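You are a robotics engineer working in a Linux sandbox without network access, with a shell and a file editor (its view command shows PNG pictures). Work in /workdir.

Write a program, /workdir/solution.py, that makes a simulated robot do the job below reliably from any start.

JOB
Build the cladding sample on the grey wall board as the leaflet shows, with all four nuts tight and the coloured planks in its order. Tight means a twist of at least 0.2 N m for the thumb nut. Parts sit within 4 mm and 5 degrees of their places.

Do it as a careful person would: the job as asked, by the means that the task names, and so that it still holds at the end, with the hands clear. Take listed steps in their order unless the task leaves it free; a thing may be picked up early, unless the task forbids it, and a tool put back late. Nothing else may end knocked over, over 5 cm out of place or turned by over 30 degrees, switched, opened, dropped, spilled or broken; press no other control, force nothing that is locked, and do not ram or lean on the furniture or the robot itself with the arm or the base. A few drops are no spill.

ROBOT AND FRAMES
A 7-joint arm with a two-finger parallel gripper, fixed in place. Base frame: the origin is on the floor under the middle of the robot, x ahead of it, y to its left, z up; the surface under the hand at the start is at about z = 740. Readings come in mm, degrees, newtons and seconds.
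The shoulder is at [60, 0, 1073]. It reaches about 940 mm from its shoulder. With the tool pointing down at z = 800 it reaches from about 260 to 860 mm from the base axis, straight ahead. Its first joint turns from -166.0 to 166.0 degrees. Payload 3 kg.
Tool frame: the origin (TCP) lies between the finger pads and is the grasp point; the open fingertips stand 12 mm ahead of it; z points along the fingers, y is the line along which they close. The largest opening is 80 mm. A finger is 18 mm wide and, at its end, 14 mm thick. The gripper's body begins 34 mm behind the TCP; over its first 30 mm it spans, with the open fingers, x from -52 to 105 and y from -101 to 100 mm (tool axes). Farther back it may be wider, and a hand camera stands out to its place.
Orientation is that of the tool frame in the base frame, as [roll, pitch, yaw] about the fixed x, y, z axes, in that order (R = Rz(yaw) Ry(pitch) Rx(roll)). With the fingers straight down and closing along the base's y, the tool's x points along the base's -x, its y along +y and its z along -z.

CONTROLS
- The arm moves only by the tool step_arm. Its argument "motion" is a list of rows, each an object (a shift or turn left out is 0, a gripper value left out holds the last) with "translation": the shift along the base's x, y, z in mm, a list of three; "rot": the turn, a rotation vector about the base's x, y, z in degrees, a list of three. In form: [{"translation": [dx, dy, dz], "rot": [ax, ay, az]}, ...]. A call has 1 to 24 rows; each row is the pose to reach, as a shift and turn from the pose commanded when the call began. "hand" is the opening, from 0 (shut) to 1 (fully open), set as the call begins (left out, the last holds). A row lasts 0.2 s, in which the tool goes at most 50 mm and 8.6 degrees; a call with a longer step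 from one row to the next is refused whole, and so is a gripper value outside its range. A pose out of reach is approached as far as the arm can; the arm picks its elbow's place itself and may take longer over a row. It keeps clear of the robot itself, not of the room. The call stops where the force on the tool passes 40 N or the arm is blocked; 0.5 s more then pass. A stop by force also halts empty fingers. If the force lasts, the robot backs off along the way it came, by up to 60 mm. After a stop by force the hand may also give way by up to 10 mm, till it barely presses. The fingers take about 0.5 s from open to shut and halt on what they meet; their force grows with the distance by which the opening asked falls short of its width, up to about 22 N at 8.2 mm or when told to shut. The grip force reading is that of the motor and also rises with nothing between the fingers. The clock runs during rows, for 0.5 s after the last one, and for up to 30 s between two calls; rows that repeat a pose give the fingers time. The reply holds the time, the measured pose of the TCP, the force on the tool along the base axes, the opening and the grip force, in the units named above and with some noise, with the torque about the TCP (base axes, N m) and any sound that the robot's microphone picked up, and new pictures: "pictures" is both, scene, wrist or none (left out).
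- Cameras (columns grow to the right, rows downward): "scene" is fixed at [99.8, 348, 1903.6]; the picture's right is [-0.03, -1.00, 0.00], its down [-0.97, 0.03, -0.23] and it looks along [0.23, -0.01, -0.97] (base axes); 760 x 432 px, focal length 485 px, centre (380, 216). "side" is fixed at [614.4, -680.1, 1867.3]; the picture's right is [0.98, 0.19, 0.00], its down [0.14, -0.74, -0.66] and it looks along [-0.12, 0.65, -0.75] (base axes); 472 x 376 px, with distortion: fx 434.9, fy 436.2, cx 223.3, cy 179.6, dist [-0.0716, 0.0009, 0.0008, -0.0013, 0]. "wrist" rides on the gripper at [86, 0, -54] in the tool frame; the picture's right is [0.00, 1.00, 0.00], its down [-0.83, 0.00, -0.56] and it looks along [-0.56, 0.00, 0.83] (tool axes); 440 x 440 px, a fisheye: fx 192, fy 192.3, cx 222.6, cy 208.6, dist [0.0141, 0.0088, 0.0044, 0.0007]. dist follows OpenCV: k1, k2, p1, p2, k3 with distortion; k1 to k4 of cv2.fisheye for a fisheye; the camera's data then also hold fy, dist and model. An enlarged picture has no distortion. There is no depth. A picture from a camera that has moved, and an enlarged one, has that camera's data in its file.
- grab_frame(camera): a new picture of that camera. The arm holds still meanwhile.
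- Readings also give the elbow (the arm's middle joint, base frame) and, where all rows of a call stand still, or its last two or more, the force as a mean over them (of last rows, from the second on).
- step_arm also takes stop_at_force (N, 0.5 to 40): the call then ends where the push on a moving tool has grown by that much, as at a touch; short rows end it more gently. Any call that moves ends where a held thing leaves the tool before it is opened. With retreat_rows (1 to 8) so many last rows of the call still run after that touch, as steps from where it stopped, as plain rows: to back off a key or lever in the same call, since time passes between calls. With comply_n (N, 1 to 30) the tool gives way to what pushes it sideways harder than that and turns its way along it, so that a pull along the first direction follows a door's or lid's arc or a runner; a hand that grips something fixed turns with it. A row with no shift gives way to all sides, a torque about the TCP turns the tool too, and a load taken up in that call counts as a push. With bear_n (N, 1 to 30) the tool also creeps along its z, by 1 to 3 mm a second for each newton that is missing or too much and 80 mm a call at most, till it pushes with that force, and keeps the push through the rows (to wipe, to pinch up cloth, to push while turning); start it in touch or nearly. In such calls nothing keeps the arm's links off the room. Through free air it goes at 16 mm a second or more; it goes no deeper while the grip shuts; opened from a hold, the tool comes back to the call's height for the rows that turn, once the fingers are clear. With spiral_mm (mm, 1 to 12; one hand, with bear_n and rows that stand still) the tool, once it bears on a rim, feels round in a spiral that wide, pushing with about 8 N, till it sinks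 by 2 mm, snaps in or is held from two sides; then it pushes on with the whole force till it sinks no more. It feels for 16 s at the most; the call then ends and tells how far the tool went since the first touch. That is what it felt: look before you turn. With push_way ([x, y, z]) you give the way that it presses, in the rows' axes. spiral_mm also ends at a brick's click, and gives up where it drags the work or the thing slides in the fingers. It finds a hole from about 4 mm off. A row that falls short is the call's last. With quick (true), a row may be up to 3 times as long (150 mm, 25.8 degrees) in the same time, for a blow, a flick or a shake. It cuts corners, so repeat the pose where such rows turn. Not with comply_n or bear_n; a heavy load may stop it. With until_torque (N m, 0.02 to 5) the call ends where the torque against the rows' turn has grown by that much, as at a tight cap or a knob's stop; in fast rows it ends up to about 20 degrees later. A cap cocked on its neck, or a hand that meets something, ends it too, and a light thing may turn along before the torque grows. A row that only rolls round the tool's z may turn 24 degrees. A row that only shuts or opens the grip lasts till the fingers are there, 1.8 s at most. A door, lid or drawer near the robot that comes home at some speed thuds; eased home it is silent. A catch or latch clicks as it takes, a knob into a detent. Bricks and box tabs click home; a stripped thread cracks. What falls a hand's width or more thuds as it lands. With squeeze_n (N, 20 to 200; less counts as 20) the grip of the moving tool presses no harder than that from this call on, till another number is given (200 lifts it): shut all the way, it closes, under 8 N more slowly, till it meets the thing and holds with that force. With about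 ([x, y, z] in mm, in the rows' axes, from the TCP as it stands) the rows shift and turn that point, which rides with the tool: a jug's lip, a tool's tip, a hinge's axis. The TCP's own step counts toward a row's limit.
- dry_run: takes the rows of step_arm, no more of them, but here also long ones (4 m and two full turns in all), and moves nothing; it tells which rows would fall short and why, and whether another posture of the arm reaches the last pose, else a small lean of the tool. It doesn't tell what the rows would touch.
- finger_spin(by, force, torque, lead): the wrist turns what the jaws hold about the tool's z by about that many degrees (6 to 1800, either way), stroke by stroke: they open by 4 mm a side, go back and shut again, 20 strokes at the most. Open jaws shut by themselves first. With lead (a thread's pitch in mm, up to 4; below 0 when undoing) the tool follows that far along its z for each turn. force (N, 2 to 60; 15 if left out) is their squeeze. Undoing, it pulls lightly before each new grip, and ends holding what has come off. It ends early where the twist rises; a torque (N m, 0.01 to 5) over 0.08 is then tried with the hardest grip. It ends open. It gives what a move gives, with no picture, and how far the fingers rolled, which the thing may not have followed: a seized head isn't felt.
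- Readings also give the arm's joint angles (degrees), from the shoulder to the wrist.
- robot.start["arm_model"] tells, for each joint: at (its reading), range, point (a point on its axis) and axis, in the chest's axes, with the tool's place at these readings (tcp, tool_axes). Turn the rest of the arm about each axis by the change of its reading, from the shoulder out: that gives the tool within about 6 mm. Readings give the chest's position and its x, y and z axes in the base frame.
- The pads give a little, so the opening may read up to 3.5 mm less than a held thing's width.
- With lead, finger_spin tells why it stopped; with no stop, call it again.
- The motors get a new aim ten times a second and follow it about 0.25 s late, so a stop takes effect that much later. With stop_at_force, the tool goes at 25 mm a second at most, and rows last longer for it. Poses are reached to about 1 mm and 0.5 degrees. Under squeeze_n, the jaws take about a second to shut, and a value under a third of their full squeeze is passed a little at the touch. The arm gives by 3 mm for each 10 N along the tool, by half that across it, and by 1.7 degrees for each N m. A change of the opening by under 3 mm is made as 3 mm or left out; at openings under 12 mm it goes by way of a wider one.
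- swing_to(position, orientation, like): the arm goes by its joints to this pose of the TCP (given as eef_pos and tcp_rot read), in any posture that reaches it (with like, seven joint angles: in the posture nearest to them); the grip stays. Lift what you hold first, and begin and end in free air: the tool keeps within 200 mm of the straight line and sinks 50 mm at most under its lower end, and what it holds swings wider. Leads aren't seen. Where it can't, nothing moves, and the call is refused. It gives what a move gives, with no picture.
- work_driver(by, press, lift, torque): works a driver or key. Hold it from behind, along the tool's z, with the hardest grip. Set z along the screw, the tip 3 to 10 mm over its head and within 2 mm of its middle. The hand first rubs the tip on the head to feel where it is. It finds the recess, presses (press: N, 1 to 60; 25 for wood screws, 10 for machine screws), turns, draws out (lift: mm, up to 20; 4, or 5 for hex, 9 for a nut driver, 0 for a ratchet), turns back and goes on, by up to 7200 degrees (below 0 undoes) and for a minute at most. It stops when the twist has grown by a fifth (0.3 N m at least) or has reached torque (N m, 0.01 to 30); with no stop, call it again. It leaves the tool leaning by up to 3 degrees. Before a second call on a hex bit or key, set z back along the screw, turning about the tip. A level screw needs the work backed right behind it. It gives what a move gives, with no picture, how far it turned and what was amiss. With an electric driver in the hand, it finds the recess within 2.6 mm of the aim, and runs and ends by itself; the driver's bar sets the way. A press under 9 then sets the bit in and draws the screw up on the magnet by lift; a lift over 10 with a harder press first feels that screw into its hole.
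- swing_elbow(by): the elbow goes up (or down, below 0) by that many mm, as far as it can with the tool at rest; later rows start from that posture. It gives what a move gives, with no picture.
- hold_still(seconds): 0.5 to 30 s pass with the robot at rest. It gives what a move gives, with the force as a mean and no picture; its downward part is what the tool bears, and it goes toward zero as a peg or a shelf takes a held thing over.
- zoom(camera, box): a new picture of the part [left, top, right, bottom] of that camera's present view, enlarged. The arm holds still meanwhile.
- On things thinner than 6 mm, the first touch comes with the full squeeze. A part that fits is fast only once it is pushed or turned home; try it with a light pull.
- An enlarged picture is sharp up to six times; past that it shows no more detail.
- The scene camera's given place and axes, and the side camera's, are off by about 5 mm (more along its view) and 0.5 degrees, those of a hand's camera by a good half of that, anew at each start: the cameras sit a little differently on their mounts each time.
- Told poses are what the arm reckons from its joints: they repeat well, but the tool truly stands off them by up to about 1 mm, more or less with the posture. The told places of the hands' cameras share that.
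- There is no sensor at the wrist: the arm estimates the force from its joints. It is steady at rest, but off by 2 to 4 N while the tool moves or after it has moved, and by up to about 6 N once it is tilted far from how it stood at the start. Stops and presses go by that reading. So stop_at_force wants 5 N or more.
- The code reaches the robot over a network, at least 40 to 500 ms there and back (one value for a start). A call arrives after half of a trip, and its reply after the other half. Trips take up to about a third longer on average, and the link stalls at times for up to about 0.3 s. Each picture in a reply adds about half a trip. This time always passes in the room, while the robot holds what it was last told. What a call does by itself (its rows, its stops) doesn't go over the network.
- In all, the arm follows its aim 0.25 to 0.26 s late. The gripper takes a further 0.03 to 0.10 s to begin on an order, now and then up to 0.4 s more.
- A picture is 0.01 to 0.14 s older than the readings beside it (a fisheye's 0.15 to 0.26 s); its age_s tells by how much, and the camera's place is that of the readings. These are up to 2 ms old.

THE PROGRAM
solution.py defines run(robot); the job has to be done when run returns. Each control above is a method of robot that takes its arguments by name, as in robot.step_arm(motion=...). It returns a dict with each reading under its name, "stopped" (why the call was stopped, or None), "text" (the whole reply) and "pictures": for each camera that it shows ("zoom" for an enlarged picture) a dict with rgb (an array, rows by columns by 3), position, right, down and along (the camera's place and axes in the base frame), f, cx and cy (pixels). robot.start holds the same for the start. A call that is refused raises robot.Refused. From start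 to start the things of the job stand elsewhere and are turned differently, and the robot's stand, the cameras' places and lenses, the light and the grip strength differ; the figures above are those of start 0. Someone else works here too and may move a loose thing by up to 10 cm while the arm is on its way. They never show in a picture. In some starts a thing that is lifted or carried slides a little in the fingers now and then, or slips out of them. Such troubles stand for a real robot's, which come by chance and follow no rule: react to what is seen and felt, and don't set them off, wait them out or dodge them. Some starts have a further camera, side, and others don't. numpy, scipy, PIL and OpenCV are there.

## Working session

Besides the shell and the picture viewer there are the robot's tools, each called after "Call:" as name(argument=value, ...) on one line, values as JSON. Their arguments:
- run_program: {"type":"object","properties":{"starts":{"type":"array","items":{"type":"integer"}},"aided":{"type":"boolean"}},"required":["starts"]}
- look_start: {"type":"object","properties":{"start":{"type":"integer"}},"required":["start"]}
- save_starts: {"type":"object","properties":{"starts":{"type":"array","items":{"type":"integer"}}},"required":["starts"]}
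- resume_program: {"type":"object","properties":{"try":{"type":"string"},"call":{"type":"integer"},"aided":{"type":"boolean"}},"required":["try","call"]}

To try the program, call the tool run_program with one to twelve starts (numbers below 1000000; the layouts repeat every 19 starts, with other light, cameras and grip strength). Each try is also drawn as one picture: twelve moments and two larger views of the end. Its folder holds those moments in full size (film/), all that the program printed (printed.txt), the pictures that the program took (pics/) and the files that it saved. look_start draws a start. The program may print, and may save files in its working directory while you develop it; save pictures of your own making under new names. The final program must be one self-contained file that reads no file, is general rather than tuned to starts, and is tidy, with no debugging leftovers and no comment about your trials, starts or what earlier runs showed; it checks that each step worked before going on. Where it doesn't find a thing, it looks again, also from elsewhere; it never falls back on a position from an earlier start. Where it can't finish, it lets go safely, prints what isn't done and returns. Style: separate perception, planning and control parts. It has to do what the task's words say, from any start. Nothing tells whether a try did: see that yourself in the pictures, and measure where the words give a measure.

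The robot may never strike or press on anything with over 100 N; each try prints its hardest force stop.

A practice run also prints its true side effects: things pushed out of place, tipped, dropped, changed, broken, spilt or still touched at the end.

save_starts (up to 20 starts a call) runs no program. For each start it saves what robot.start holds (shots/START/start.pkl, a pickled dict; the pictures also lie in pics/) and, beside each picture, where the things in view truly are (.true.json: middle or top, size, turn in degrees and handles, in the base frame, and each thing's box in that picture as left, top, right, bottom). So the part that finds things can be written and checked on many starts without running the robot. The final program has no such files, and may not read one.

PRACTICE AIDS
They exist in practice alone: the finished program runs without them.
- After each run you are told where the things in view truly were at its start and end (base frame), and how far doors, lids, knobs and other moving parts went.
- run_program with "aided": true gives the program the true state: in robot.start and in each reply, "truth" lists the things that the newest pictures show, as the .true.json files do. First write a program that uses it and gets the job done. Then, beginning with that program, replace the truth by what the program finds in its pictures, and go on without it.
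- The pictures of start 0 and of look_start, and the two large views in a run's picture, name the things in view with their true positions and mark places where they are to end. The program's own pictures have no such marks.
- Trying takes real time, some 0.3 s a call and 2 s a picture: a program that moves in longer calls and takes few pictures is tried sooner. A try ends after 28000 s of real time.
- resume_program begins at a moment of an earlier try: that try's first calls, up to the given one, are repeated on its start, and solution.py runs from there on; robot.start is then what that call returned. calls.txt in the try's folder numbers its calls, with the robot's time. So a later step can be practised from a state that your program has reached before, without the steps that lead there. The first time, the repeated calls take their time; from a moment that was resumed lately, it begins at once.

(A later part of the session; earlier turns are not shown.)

View /tmp/a.png

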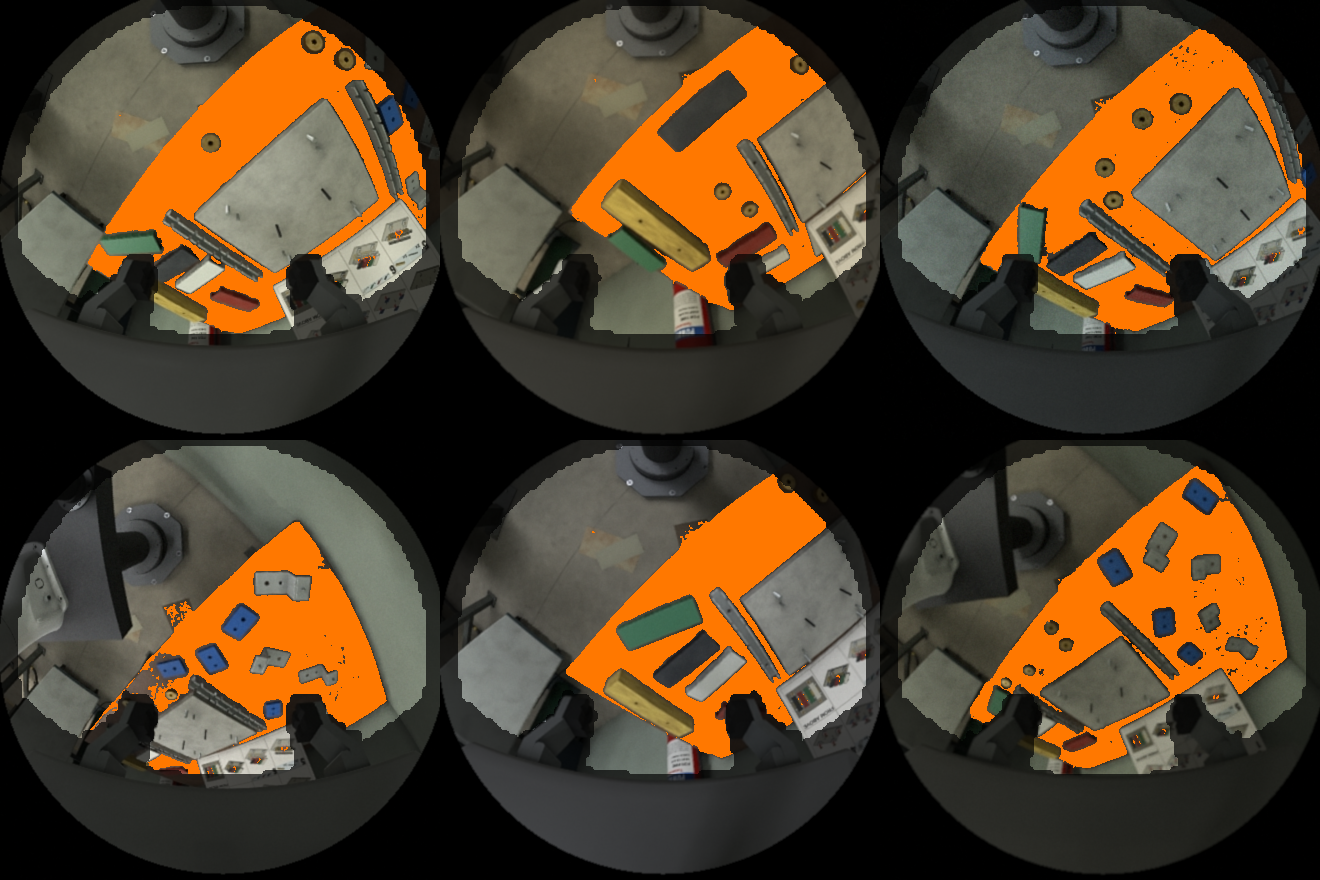

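Call:
run_program(starts=[25,26,27,28,29,30,31,32,33,34,35,36])

```text
start 25: the program ran to its end; ended at 45 s after 27 calls; force stops 0; side effects: none; picture: runs/017_start25/film.png
truly, at the start (base frame, mm): wall board middle [436.0, 344.0, 767.0], turned -43.0 degrees; thermal pad middle [189.0, 320.0, 745.0], turned 23.0 degrees; wall bracket middle [12.0, 513.0, 764.0], turned -173.0 degrees; thermal pad middle [91.0, 659.0, 745.0], turned 147.0 degrees; wall bracket middle [127.0, 496.0, 764.0], turned 146.0 degrees; thermal pad middle [316.0, 657.0, 745.0], turned -80.0 degrees; wall bracket middle [250.0, 563.0, 764.0], turned 177.0 degrees; thermal pad middle [230.0, 714.0, 745.0], turned -64.0 degrees; wall bracket middle [429.0, 717.0, 764.0], turned -37.0 degrees; insulation slab middle [725.0, -54.0, 760.0], turned -125.0 degrees; carrier rail middle [301.0, 471.0, 752.0], turned 47.0 degrees; carrier rail middle [572.0, 209.0, 752.0], turned 49.0 degrees; white plank middle [663.0, 111.0, 750.0], turned -56.0 degrees; green plank middle [477.0, 26.0, 750.0], turned -47.0 degrees; red plank middle [777.0, 228.0, 750.0], turned -133.0 degrees; black plank middle [610.0, 45.0, 750.0], turned -45.0 degrees
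truly, at the end (base frame, mm): wall board middle [436.0, 344.0, 767.0], turned -43.0 degrees; thermal pad middle [189.0, 320.0, 745.0], turned 23.0 degrees; wall bracket middle [12.0, 513.0, 764.0], turned -173.0 degrees; thermal pad middle [91.0, 659.0, 745.0], turned 147.0 degrees; wall bracket middle [127.0, 496.0, 764.0], turned 146.0 degrees; thermal pad middle [316.0, 657.0, 745.0], turned -80.0 degrees; wall bracket middle [250.0, 563.0, 764.0], turned 177.0 degrees; thermal pad middle [230.0, 714.0, 745.0], turned -64.0 degrees; wall bracket middle [429.0, 717.0, 764.0], turned -37.0 degrees; insulation slab middle [725.0, -54.0, 760.0], turned -125.0 degrees; carrier rail middle [301.0, 471.0, 752.0], turned 47.0 degrees; carrier rail middle [572.0, 209.0, 752.0], turned 49.0 degrees; white plank middle [663.0, 111.0, 750.0], turned -56.0 degrees; green plank middle [477.0, 26.0, 750.0], turned -47.0 degrees; red plank middle [777.0, 228.0, 750.0], turned -133.0 degrees; black plank middle [610.0, 45.0, 750.0], turned -45.0 degrees
['w', 'g', 'r', 'b'] [] [(-1, 0), (0, 1)] 13 44.4

start 26: the program ran to its end; ended at 38 s after 27 calls; force stops 0; side effects: none; picture: runs/017_start26/film.png
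truly, at the start (base frame, mm): wall board middle [471.0, 421.0, 767.0], turned -46.0 degrees; thermal pad middle [145.0, 467.0, 745.0], turned 173.0 degrees; wall bracket middle [58.0, 535.0, 764.0], turned 161.0 degrees; thermal pad middle [-13.0, 603.0, 745.0], turned -79.0 degrees; wall bracket middle [112.0, 646.0, 764.0], turned -84.0 degrees; thermal pad middle [177.0, 562.0, 745.0], turned -51.0 degrees; wall bracket middle [199.0, 711.0, 764.0], turned 43.0 degrees; thermal pad middle [205.0, 820.0, 745.0], turned 150.0 degrees; wall bracket middle [314.0, 642.0, 764.0], turned -126.0 degrees; insulation slab middle [681.0, 53.0, 760.0], turned 45.0 degrees; carrier rail middle [304.0, 515.0, 752.0], turned 48.0 degrees; carrier rail middle [598.0, 292.0, 752.0], turned -136.0 degrees; white plank middle [825.0, 348.0, 750.0], turned 131.0 degrees; green plank middle [755.0, -3.0, 750.0], turned 38.0 degrees; red plank middle [745.0, 265.0, 750.0], turned -46.0 degrees; black plank middle [446.0, 117.0, 750.0], turned -45.0 degrees
truly, at the end (base frame, mm): wall board middle [471.0, 421.0, 767.0], turned -46.0 degrees; thermal pad middle [145.0, 467.0, 745.0], turned 173.0 degrees; wall bracket middle [58.0, 535.0, 764.0], turned 161.0 degrees; thermal pad middle [-13.0, 603.0, 745.0], turned -79.0 degrees; wall bracket middle [112.0, 646.0, 764.0], turned -84.0 degrees; thermal pad middle [177.0, 562.0, 745.0], turned -51.0 degrees; wall bracket middle [199.0, 711.0, 764.0], turned 43.0 degrees; thermal pad middle [205.0, 820.0, 745.0], turned 150.0 degrees; wall bracket middle [314.0, 642.0, 764.0], turned -126.0 degrees; insulation slab middle [681.0, 53.0, 760.0], turned 45.0 degrees; carrier rail middle [304.0, 515.0, 752.0], turned 48.0 degrees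; carrier rail middle [598.0, 292.0, 752.0], turned -136.0 degrees; white plank middle [825.0, 348.0, 750.0], turned 131.0 degrees; green plank middle [755.0, -3.0, 750.0], turned 38.0 degrees; red plank middle [745.0, 265.0, 750.0], turned -46.0 degrees; black plank middle [446.0, 117.0, 750.0], turned -45.0 degrees
['w', 'g', 'r', 'b'] [] [(-1, 0), (0, 1)] 13 37.8

start 27: the program ran to its end; ended at 43 s after 29 calls; force stops 0; side effects: none; picture: runs/017_start27/film.png
truly, at the start (base frame, mm): wall board middle [525.0, 368.0, 767.0], turned -41.0 degrees; thermal pad middle [170.0, 410.0, 745.0], turned 88.0 degrees; wall bracket middle [52.0, 574.0, 764.0], turned 67.0 degrees; thermal pad middle [288.0, 553.0, 745.0], turned 146.0 degrees; wall bracket middle [173.0, 533.0, 764.0], turned -127.0 degrees; thermal pad middle [291.0, 682.0, 745.0], turned 48.0 degrees; wall bracket middle [181.0, 647.0, 764.0], turned -2.0 degrees; thermal pad middle [469.0, 605.0, 745.0], turned 25.0 degrees; wall bracket middle [522.0, 726.0, 764.0], turned -14.0 degrees; insulation slab middle [779.0, -71.0, 760.0], turned -137.0 degrees; carrier rail middle [346.0, 462.0, 752.0], turned 42.0 degrees; carrier rail middle [618.0, 172.0, 752.0], turned 45.0 degrees; white plank middle [745.0, 105.0, 750.0], turned -43.0 degrees; green plank middle [588.0, -14.0, 750.0], turned -42.0 degrees; red plank middle [848.0, 196.0, 750.0], turned -86.0 degrees; black plank middle [660.0, 29.0, 750.0], turned -41.0 degrees
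truly, at the end (base frame, mm): wall board middle [525.0, 368.0, 767.0], turned -41.0 degrees; thermal pad middle [170.0, 410.0, 745.0], turned 88.0 degrees; wall bracket middle [52.0, 574.0, 764.0], turned 67.0 degrees; thermal pad middle [288.0, 553.0, 745.0], turned 146.0 degrees; wall bracket middle [173.0, 533.0, 764.0], turned -127.0 degrees; thermal pad middle [291.0, 682.0, 745.0], turned 48.0 degrees; wall bracket middle [181.0, 647.0, 764.0], turned -2.0 degrees; thermal pad middle [469.0, 605.0, 745.0], turned 25.0 degrees; wall bracket middle [522.0, 726.0, 764.0], turned -14.0 degrees; insulation slab middle [779.0, -71.0, 760.0], turned -137.0 degrees; carrier rail middle [346.0, 462.0, 752.0], turned 42.0 degrees; carrier rail middle [618.0, 172.0, 752.0], turned 45.0 degrees; white plank middle [745.0, 105.0, 750.0], turned -43.0 degrees; green plank middle [588.0, -14.0, 750.0], turned -42.0 degrees; red plank middle [848.0, 196.0, 750.0], turned -86.0 degrees; black plank middle [660.0, 29.0, 750.0], turned -41.0 degrees
['w', 'g', 'r', 'b'] [] [(-1, 0), (0, 1)] 14 42.6

start 28: the program ran to its end; ended at 44 s after 29 calls; force stops 0; side effects: none; picture: runs/017_start28/film.png
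truly, at the start (base frame, mm): wall board middle [532.0, 409.0, 767.0], turned 52.0 degrees; thermal pad middle [204.0, 473.0, 745.0], turned -43.0 degrees; wall bracket middle [287.0, 530.0, 764.0], turned -165.0 degrees; thermal pad middle [271.0, 661.0, 745.0], turned -44.0 degrees; wall bracket middle [93.0, 581.0, 764.0], turned 159.0 degrees; thermal pad middle [449.0, 776.0, 745.0], turned 84.0 degrees; wall bracket middle [361.0, 590.0, 764.0], turned -120.0 degrees; thermal pad middle [472.0, 667.0, 745.0], turned -32.0 degrees; wall bracket middle [371.0, 712.0, 764.0], turned 47.0 degrees; insulation slab middle [857.0, 42.0, 760.0], turned -140.0 degrees; carrier rail middle [385.0, 503.0, 752.0], turned 45.0 degrees; carrier rail middle [660.0, 228.0, 752.0], turned 45.0 degrees; white plank middle [756.0, 164.0, 750.0], turned -53.0 degrees; green plank middle [638.0, 11.0, 750.0], turned 163.0 degrees; red plank middle [888.0, 306.0, 750.0], turned 60.0 degrees; black plank middle [696.0, 101.0, 750.0], turned -48.0 degrees
truly, at the end (base frame, mm): wall board middle [532.0, 409.0, 767.0], turned 52.0 degrees; thermal pad middle [204.0, 473.0, 745.0], turned -43.0 degrees; wall bracket middle [287.0, 530.0, 764.0], turned -165.0 degrees; thermal pad middle [271.0, 661.0, 745.0], turned -44.0 degrees; wall bracket middle [93.0, 581.0, 764.0], turned 159.0 degrees; thermal pad middle [449.0, 776.0, 745.0], turned 84.0 degrees; wall bracket middle [361.0, 590.0, 764.0], turned -120.0 degrees; thermal pad middle [472.0, 667.0, 745.0], turned -32.0 degrees; wall bracket middle [371.0, 712.0, 764.0], turned 47.0 degrees; insulation slab middle [857.0, 42.0, 760.0], turned -140.0 degrees; carrier rail middle [385.0, 503.0, 752.0], turned 45.0 degrees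; carrier rail middle [660.0, 228.0, 752.0], turned 45.0 degrees; white plank middle [756.0, 164.0, 750.0], turned -53.0 degrees; green plank middle [638.0, 11.0, 750.0], turned 163.0 degrees; red plank middle [888.0, 306.0, 750.0], turned 60.0 degrees; black plank middle [696.0, 101.0, 750.0], turned -48.0 degrees
['w', 'g', 'r', 'b'] [] [(-1, 0), (0, 1)] 14 43.7

start 29: the program ran to its end; ended at 43 s after 29 calls; force stops 0; side effects: none; picture: runs/017_start29/film.png
truly, at the start (base frame, mm): wall board middle [506.0, 347.0, 767.0], turned -45.0 degrees; thermal pad middle [210.0, 414.0, 745.0], turned 116.0 degrees; wall bracket middle [45.0, 536.0, 764.0], turned -176.0 degrees; thermal pad middle [123.0, 470.0, 745.0], turned 56.0 degrees; wall bracket middle [207.0, 539.0, 764.0], turned -13.0 degrees; thermal pad middle [388.0, 577.0, 745.0], turned 102.0 degrees; wall bracket middle [255.0, 665.0, 764.0], turned -158.0 degrees; thermal pad middle [237.0, 321.0, 745.0], turned 16.0 degrees; wall bracket middle [428.0, 687.0, 764.0], turned -53.0 degrees; insulation slab middle [768.0, -25.0, 760.0], turned 44.0 degrees; carrier rail middle [369.0, 465.0, 752.0], turned 44.0 degrees; carrier rail middle [635.0, 202.0, 752.0], turned 45.0 degrees; white plank middle [721.0, 119.0, 750.0], turned -41.0 degrees; green plank middle [592.0, 7.0, 750.0], turned -27.0 degrees; red plank middle [897.0, 197.0, 750.0], turned -60.0 degrees; black plank middle [669.0, 65.0, 750.0], turned -48.0 degrees
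truly, at the end (base frame, mm): wall board middle [506.0, 347.0, 767.0], turned -45.0 degrees; thermal pad middle [210.0, 414.0, 745.0], turned 116.0 degrees; wall bracket middle [45.0, 536.0, 764.0], turned -176.0 degrees; thermal pad middle [123.0, 470.0, 745.0], turned 56.0 degrees; wall bracket middle [207.0, 539.0, 764.0], turned -13.0 degrees; thermal pad middle [388.0, 577.0, 745.0], turned 102.0 degrees; wall bracket middle [255.0, 665.0, 764.0], turned -158.0 degrees; thermal pad middle [237.0, 321.0, 745.0], turned 16.0 degrees; wall bracket middle [428.0, 687.0, 764.0], turned -53.0 degrees; insulation slab middle [768.0, -25.0, 760.0], turned 44.0 degrees; carrier rail middle [369.0, 465.0, 752.0], turned 44.0 degrees; carrier rail middle [635.0, 202.0, 752.0], turned 45.0 degrees; white plank middle [721.0, 119.0, 750.0], turned -41.0 degrees; green plank middle [592.0, 7.0, 750.0], turned -27.0 degrees; red plank middle [897.0, 197.0, 750.0], turned -60.0 degrees; black plank middle [669.0, 65.0, 750.0], turned -48.0 degrees
['w', 'g', 'r', 'b'] [] [(-1, 0), (0, 1)] 14 42.4

start 30: the program ran to its end; ended at 36 s after 27 calls; force stops 0; side effects: none; picture: runs/017_start30/film.png
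truly, at the start (base frame, mm): wall board middle [521.0, 377.0, 767.0], turned -43.0 degrees; thermal pad middle [197.0, 560.0, 745.0], turned -175.0 degrees; wall bracket middle [136.0, 490.0, 764.0], turned 11.0 degrees; thermal pad middle [301.0, 289.0, 745.0], turned -55.0 degrees; wall bracket middle [262.0, 758.0, 764.0], turned -26.0 degrees; thermal pad middle [329.0, 543.0, 745.0], turned -38.0 degrees; wall bracket middle [248.0, 625.0, 764.0], turned 58.0 degrees; thermal pad middle [395.0, 627.0, 745.0], turned 90.0 degrees; wall bracket middle [490.0, 776.0, 764.0], turned -50.0 degrees; insulation slab middle [810.0, -45.0, 760.0], turned 51.0 degrees; carrier rail middle [350.0, 467.0, 752.0], turned 45.0 degrees; carrier rail middle [641.0, 221.0, 752.0], turned 47.0 degrees; white plank middle [711.0, 121.0, 750.0], turned -51.0 degrees; green plank middle [619.0, -3.0, 750.0], turned -44.0 degrees; red plank middle [837.0, 242.0, 750.0], turned -84.0 degrees; black plank middle [666.0, 66.0, 750.0], turned -45.0 degrees
truly, at the end (base frame, mm): wall board middle [521.0, 377.0, 767.0], turned -43.0 degrees; thermal pad middle [197.0, 560.0, 745.0], turned -175.0 degrees; wall bracket middle [136.0, 490.0, 764.0], turned 11.0 degrees; thermal pad middle [301.0, 289.0, 745.0], turned -55.0 degrees; wall bracket middle [262.0, 758.0, 764.0], turned -26.0 degrees; thermal pad middle [329.0, 543.0, 745.0], turned -38.0 degrees; wall bracket middle [248.0, 625.0, 764.0], turned 58.0 degrees; thermal pad middle [395.0, 627.0, 745.0], turned 90.0 degrees; wall bracket middle [490.0, 776.0, 764.0], turned -50.0 degrees; insulation slab middle [810.0, -45.0, 760.0], turned 51.0 degrees; carrier rail middle [350.0, 467.0, 752.0], turned 45.0 degrees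; carrier rail middle [641.0, 221.0, 752.0], turned 47.0 degrees; white plank middle [711.0, 121.0, 750.0], turned -51.0 degrees; green plank middle [619.0, -3.0, 750.0], turned -44.0 degrees; red plank middle [837.0, 242.0, 750.0], turned -84.0 degrees; black plank middle [666.0, 66.0, 750.0], turned -45.0 degrees
['w', 'g', 'r', 'b'] [] [(-1, 0), (0, 1)] 13 35.9

start 31: the program ran to its end; ended at 54 s after 31 calls; force stops 0; side effects: none; picture: runs/017_start31/film.png
truly, at the start (base frame, mm): wall board middle [442.0, 438.0, 767.0], turned -41.0 degrees; thermal pad middle [304.0, 282.0, 745.0], turned -12.0 degrees; wall bracket middle [-13.0, 602.0, 764.0], turned 138.0 degrees; thermal pad middle [154.0, 494.0, 745.0], turned 155.0 degrees; wall bracket middle [88.0, 544.0, 764.0], turned 107.0 degrees; thermal pad middle [182.0, 800.0, 745.0], turned -147.0 degrees; wall bracket middle [44.0, 676.0, 764.0], turned 32.0 degrees; thermal pad middle [348.0, 725.0, 745.0], turned -21.0 degrees; wall bracket middle [231.0, 674.0, 764.0], turned 131.0 degrees; insulation slab middle [705.0, 36.0, 760.0], turned 39.0 degrees; carrier rail middle [279.0, 538.0, 752.0], turned 45.0 degrees; carrier rail middle [584.0, 310.0, 752.0], turned 48.0 degrees; white plank middle [677.0, 214.0, 750.0], turned -42.0 degrees; green plank middle [535.0, 62.0, 750.0], turned -53.0 degrees; red plank middle [808.0, 336.0, 750.0], turned -140.0 degrees; black plank middle [594.0, 119.0, 750.0], turned -52.0 degrees
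truly, at the end (base frame, mm): wall board middle [442.0, 438.0, 767.0], turned -41.0 degrees; thermal pad middle [304.0, 282.0, 745.0], turned -12.0 degrees; wall bracket middle [-13.0, 602.0, 764.0], turned 138.0 degrees; thermal pad middle [154.0, 494.0, 745.0], turned 155.0 degrees; wall bracket middle [88.0, 544.0, 764.0], turned 107.0 degrees; thermal pad middle [182.0, 800.0, 745.0], turned -147.0 degrees; wall bracket middle [44.0, 676.0, 764.0], turned 32.0 degrees; thermal pad middle [348.0, 725.0, 745.0], turned -21.0 degrees; wall bracket middle [231.0, 674.0, 764.0], turned 131.0 degrees; insulation slab middle [705.0, 36.0, 760.0], turned 39.0 degrees; carrier rail middle [279.0, 538.0, 752.0], turned 45.0 degrees; carrier rail middle [584.0, 310.0, 752.0], turned 48.0 degrees; white plank middle [677.0, 214.0, 750.0], turned -42.0 degrees; green plank middle [535.0, 62.0, 750.0], turned -53.0 degrees; red plank middle [808.0, 336.0, 750.0], turned -140.0 degrees; black plank middle [594.0, 119.0, 750.0], turned -52.0 degrees
['w', 'g', 'r', 'b'] [] [(-1, 0), (0, 1)] 15 53.0

start 32: the program ran to its end; ended at 41 s after 27 calls; force stops 0; side effects: none; picture: runs/017_start32/film.png
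truly, at the start (base frame, mm): wall board middle [469.0, 358.0, 767.0], turned -45.0 degrees; thermal pad middle [135.0, 419.0, 745.0], turned 106.0 degrees; wall bracket middle [7.0, 506.0, 764.0], turned 159.0 degrees; thermal pad middle [209.0, 503.0, 745.0], turned -71.0 degrees; wall bracket middle [143.0, 705.0, 764.0], turned 83.0 degrees; thermal pad middle [100.0, 553.0, 745.0], turned 174.0 degrees; wall bracket middle [287.0, 581.0, 764.0], turned -31.0 degrees; thermal pad middle [361.0, 694.0, 745.0], turned -158.0 degrees; wall bracket middle [333.0, 810.0, 764.0], turned 88.0 degrees; insulation slab middle [788.0, 31.0, 760.0], turned -148.0 degrees; carrier rail middle [281.0, 446.0, 752.0], turned 46.0 degrees; carrier rail middle [568.0, 188.0, 752.0], turned 45.0 degrees; white plank middle [656.0, 126.0, 750.0], turned -45.0 degrees; green plank middle [575.0, -61.0, 750.0], turned 154.0 degrees; red plank middle [780.0, 269.0, 750.0], turned -33.0 degrees; black plank middle [600.0, 70.0, 750.0], turned -44.0 degrees
truly, at the end (base frame, mm): wall board middle [469.0, 358.0, 767.0], turned -45.0 degrees; thermal pad middle [135.0, 419.0, 745.0], turned 106.0 degrees; wall bracket middle [7.0, 506.0, 764.0], turned 159.0 degrees; thermal pad middle [209.0, 503.0, 745.0], turned -71.0 degrees; wall bracket middle [143.0, 705.0, 764.0], turned 83.0 degrees; thermal pad middle [100.0, 553.0, 745.0], turned 174.0 degrees; wall bracket middle [287.0, 581.0, 764.0], turned -31.0 degrees; thermal pad middle [361.0, 694.0, 745.0], turned -158.0 degrees; wall bracket middle [333.0, 810.0, 764.0], turned 88.0 degrees; insulation slab middle [788.0, 31.0, 760.0], turned -148.0 degrees; carrier rail middle [281.0, 446.0, 752.0], turned 46.0 degrees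; carrier rail middle [568.0, 188.0, 752.0], turned 45.0 degrees; white plank middle [656.0, 126.0, 750.0], turned -45.0 degrees; green plank middle [575.0, -61.0, 750.0], turned 154.0 degrees; red plank middle [780.0, 269.0, 750.0], turned -33.0 degrees; black plank middle [600.0, 70.0, 750.0], turned -44.0 degrees
['w', 'g', 'r', 'b'] [] [(-1, 0), (0, 1)] 13 40.7

start 33: the program ran to its end; ended at 43 s after 27 calls; force stops 0; side effects: none; picture: runs/017_start33/film.png
truly, at the start (base frame, mm): wall board middle [392.0, 414.0, 767.0], turned -135.0 degrees; thermal pad middle [236.0, 617.0, 745.0], turned -39.0 degrees; wall bracket middle [-14.0, 506.0, 764.0], turned 158.0 degrees; thermal pad middle [91.0, 832.0, 745.0], turned -115.0 degrees; wall bracket middle [69.0, 580.0, 764.0], turned 33.0 degrees; thermal pad middle [267.0, 711.0, 745.0], turned -121.0 degrees; wall bracket middle [123.0, 656.0, 764.0], turned -151.0 degrees; thermal pad middle [206.0, 788.0, 745.0], turned 167.0 degrees; wall bracket middle [352.0, 795.0, 764.0], turned 16.0 degrees; insulation slab middle [676.0, 51.0, 760.0], turned 36.0 degrees; carrier rail middle [238.0, 491.0, 752.0], turned 41.0 degrees; carrier rail middle [493.0, 269.0, 752.0], turned 45.0 degrees; white plank middle [584.0, 203.0, 750.0], turned -49.0 degrees; green plank middle [462.0, 75.0, 750.0], turned -37.0 degrees; red plank middle [672.0, 275.0, 750.0], turned -35.0 degrees; black plank middle [537.0, 139.0, 750.0], turned -44.0 degrees
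truly, at the end (base frame, mm): wall board middle [392.0, 414.0, 767.0], turned -135.0 degrees; thermal pad middle [236.0, 617.0, 745.0], turned -39.0 degrees; wall bracket middle [-14.0, 506.0, 764.0], turned 158.0 degrees; thermal pad middle [91.0, 832.0, 745.0], turned -115.0 degrees; wall bracket middle [69.0, 580.0, 764.0], turned 33.0 degrees; thermal pad middle [267.0, 711.0, 745.0], turned -121.0 degrees; wall bracket middle [123.0, 656.0, 764.0], turned -151.0 degrees; thermal pad middle [206.0, 788.0, 745.0], turned 167.0 degrees; wall bracket middle [352.0, 795.0, 764.0], turned 16.0 degrees; insulation slab middle [676.0, 51.0, 760.0], turned 36.0 degrees; carrier rail middle [238.0, 491.0, 752.0], turned 41.0 degrees; carrier rail middle [493.0, 269.0, 752.0], turned 45.0 degrees; white plank middle [584.0, 203.0, 750.0], turned -49.0 degrees; green plank middle [462.0, 75.0, 750.0], turned -37.0 degrees; red plank middle [672.0, 275.0, 750.0], turned -35.0 degrees; black plank middle [537.0, 139.0, 750.0], turned -44.0 degrees
['w', 'g', 'r', 'b'] [] [(-1, 0), (0, 1)] 13 42.2

start 34: the program ran to its end; ended at 36 s after 27 calls; force stops 0; side effects: none; picture: runs/017_start34/film.png
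truly, at the start (base frame, mm): wall board middle [443.0, 366.0, 767.0], turned -43.0 degrees; thermal pad middle [125.0, 442.0, 745.0], turned -40.0 degrees; wall bracket middle [-5.0, 517.0, 764.0], turned -150.0 degrees; thermal pad middle [269.0, 692.0, 745.0], turned 117.0 degrees; wall bracket middle [103.0, 539.0, 764.0], turned -59.0 degrees; thermal pad middle [301.0, 608.0, 745.0], turned -142.0 degrees; wall bracket middle [95.0, 654.0, 764.0], turned 105.0 degrees; thermal pad middle [203.0, 578.0, 745.0], turned -165.0 degrees; wall bracket middle [253.0, 802.0, 764.0], turned -122.0 degrees; insulation slab middle [867.0, 50.0, 760.0], turned 37.0 degrees; carrier rail middle [279.0, 467.0, 752.0], turned 45.0 degrees; carrier rail middle [573.0, 217.0, 752.0], turned 47.0 degrees; white plank middle [682.0, 87.0, 750.0], turned -45.0 degrees; green plank middle [558.0, -14.0, 750.0], turned -43.0 degrees; red plank middle [844.0, 320.0, 750.0], turned 127.0 degrees; black plank middle [582.0, 72.0, 750.0], turned -50.0 degrees
truly, at the end (base frame, mm): wall board middle [443.0, 366.0, 767.0], turned -43.0 degrees; thermal pad middle [125.0, 442.0, 745.0], turned -40.0 degrees; wall bracket middle [-5.0, 517.0, 764.0], turned -150.0 degrees; thermal pad middle [269.0, 692.0, 745.0], turned 117.0 degrees; wall bracket middle [103.0, 539.0, 764.0], turned -59.0 degrees; thermal pad middle [301.0, 608.0, 745.0], turned -142.0 degrees; wall bracket middle [95.0, 654.0, 764.0], turned 105.0 degrees; thermal pad middle [203.0, 578.0, 745.0], turned -165.0 degrees; wall bracket middle [253.0, 802.0, 764.0], turned -122.0 degrees; insulation slab middle [867.0, 50.0, 760.0], turned 37.0 degrees; carrier rail middle [279.0, 467.0, 752.0], turned 45.0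 degrees; carrier rail middle [573.0, 217.0, 752.0], turned 47.0 degrees; white plank middle [682.0, 87.0, 750.0], turned -45.0 degrees; green plank middle [558.0, -14.0, 750.0], turned -43.0 degrees; red plank middle [844.0, 320.0, 750.0], turned 127.0 degrees; black plank middle [582.0, 72.0, 750.0], turned -50.0 degrees
['w', 'g', 'r', 'b'] [] [(-1, 0), (0, 1)] 13 35.6

start 35: the program crashed; ended at 43 s after 22 calls; force stops 0; side effects: none; picture: runs/017_start35/film.png
truly, at the start (base frame, mm): wall board middle [517.0, 349.0, 767.0], turned -45.0 degrees; thermal pad middle [227.0, 428.0, 745.0], turned -43.0 degrees; wall bracket middle [88.0, 558.0, 764.0], turned 94.0 degrees; thermal pad middle [164.0, 464.0, 745.0], turned 148.0 degrees; wall bracket middle [295.0, 613.0, 764.0], turned -48.0 degrees; thermal pad middle [280.0, 497.0, 745.0], turned -35.0 degrees; wall bracket middle [191.0, 696.0, 764.0], turned -4.0 degrees; thermal pad middle [435.0, 656.0, 745.0], turned 109.0 degrees; wall bracket middle [371.0, 788.0, 764.0], turned -174.0 degrees; insulation slab middle [814.0, -11.0, 760.0], turned 43.0 degrees; carrier rail middle [338.0, 451.0, 752.0], turned 44.0 degrees; carrier rail middle [624.0, 199.0, 752.0], turned 43.0 degrees; white plank middle [714.0, 130.0, 750.0], turned -34.0 degrees; green plank middle [584.0, 4.0, 750.0], turned -65.0 degrees; red plank middle [861.0, 240.0, 750.0], turned -105.0 degrees; black plank middle [671.0, 59.0, 750.0], turned -42.0 degrees
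truly, at the end (base frame, mm): wall board middle [517.0, 349.0, 767.0], turned -45.0 degrees; thermal pad middle [227.0, 428.0, 745.0], turned -43.0 degrees; wall bracket middle [88.0, 558.0, 764.0], turned 94.0 degrees; thermal pad middle [164.0, 464.0, 745.0], turned 148.0 degrees; wall bracket middle [295.0, 613.0, 764.0], turned -48.0 degrees; thermal pad middle [280.0, 497.0, 745.0], turned -35.0 degrees; wall bracket middle [191.0, 696.0, 764.0], turned -4.0 degrees; thermal pad middle [435.0, 656.0, 745.0], turned 109.0 degrees; wall bracket middle [371.0, 788.0, 764.0], turned -174.0 degrees; insulation slab middle [814.0, -11.0, 760.0], turned 43.0 degrees; carrier rail middle [338.0, 451.0, 752.0], turned 44.0 degrees; carrier rail middle [624.0, 199.0, 752.0], turned 43.0 degrees; white plank middle [714.0, 130.0, 750.0], turned -34.0 degrees; green plank middle [584.0, 4.0, 750.0], turned -65.0 degrees; red plank middle [861.0, 240.0, 750.0], turned -105.0 degrees; black plank middle [671.0, 59.0, 750.0], turned -42.0 degrees
Traceback (most recent call last):
  File "solution.py", line 7, in run
    try: order=s.open_up()
               ~~~~~~~~~^^
  File "/workdir/src/50_survey.py", line 48, in open_up
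    self._find_board_and_leaflet(views[0])
    ~~~~~~~~~~~~~~~~~~~~~~~~~~~~^^^^^^^^^^
  File "/workdir/src/50_survey.py", line 95, in _find_board_and_leaflet
    raise Unfinished('the board or the leaflet was not found')
lib.Unfinished: the board or the leaflet was not found

start 36: the program ran to its end; ended at 46 s after 27 calls; force stops 0; side effects: none; picture: runs/017_start36/film.png
truly, at the start (base frame, mm): wall board middle [462.0, 440.0, 767.0], turned -51.0 degrees; thermal pad middle [108.0, 457.0, 745.0], turned -58.0 degrees; wall bracket middle [59.0, 545.0, 764.0], turned 63.0 degrees; thermal pad middle [-55.0, 624.0, 745.0], turned -27.0 degrees; wall bracket middle [88.0, 649.0, 764.0], turned 12.0 degrees; thermal pad middle [230.0, 575.0, 745.0], turned -77.0 degrees; wall bracket middle [208.0, 688.0, 764.0], turned -50.0 degrees; thermal pad middle [321.0, 666.0, 745.0], turned 144.0 degrees; wall bracket middle [293.0, 824.0, 764.0], turned 176.0 degrees; insulation slab middle [797.0, 120.0, 760.0], turned 47.0 degrees; carrier rail middle [290.0, 536.0, 752.0], turned 45.0 degrees; carrier rail middle [558.0, 258.0, 752.0], turned 42.0 degrees; white plank middle [653.0, 197.0, 750.0], turned -42.0 degrees; green plank middle [526.0, 64.0, 750.0], turned -35.0 degrees; red plank middle [771.0, 334.0, 750.0], turned -47.0 degrees; black plank middle [599.0, 130.0, 750.0], turned -45.0 degrees
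truly, at the end (base frame, mm): wall board middle [462.0, 440.0, 767.0], turned -51.0 degrees; thermal pad middle [108.0, 457.0, 745.0], turned -58.0 degrees; wall bracket middle [59.0, 545.0, 764.0], turned 63.0 degrees; thermal pad middle [-55.0, 624.0, 745.0], turned -27.0 degrees; wall bracket middle [88.0, 649.0, 764.0], turned 12.0 degrees; thermal pad middle [230.0, 575.0, 745.0], turned -77.0 degrees; wall bracket middle [208.0, 688.0, 764.0], turned -50.0 degrees; thermal pad middle [321.0, 666.0, 745.0], turned 144.0 degrees; wall bracket middle [293.0, 824.0, 764.0], turned 176.0 degrees; insulation slab middle [797.0, 120.0, 760.0], turned 47.0 degrees; carrier rail middle [290.0, 536.0, 752.0], turned 45.0 degrees; carrier rail middle [558.0, 258.0, 752.0], turned 42.0 degrees; white plank middle [653.0, 197.0, 750.0], turned -42.0 degrees; green plank middle [526.0, 64.0, 750.0], turned -35.0 degrees; red plank middle [771.0, 334.0, 750.0], turned -47.0 degrees; black plank middle [599.0, 130.0, 750.0], turned -45.0 degrees
['w', 'g', 'r', 'b'] [] [(-1, 0), (0, 1)] 13 44.9
```

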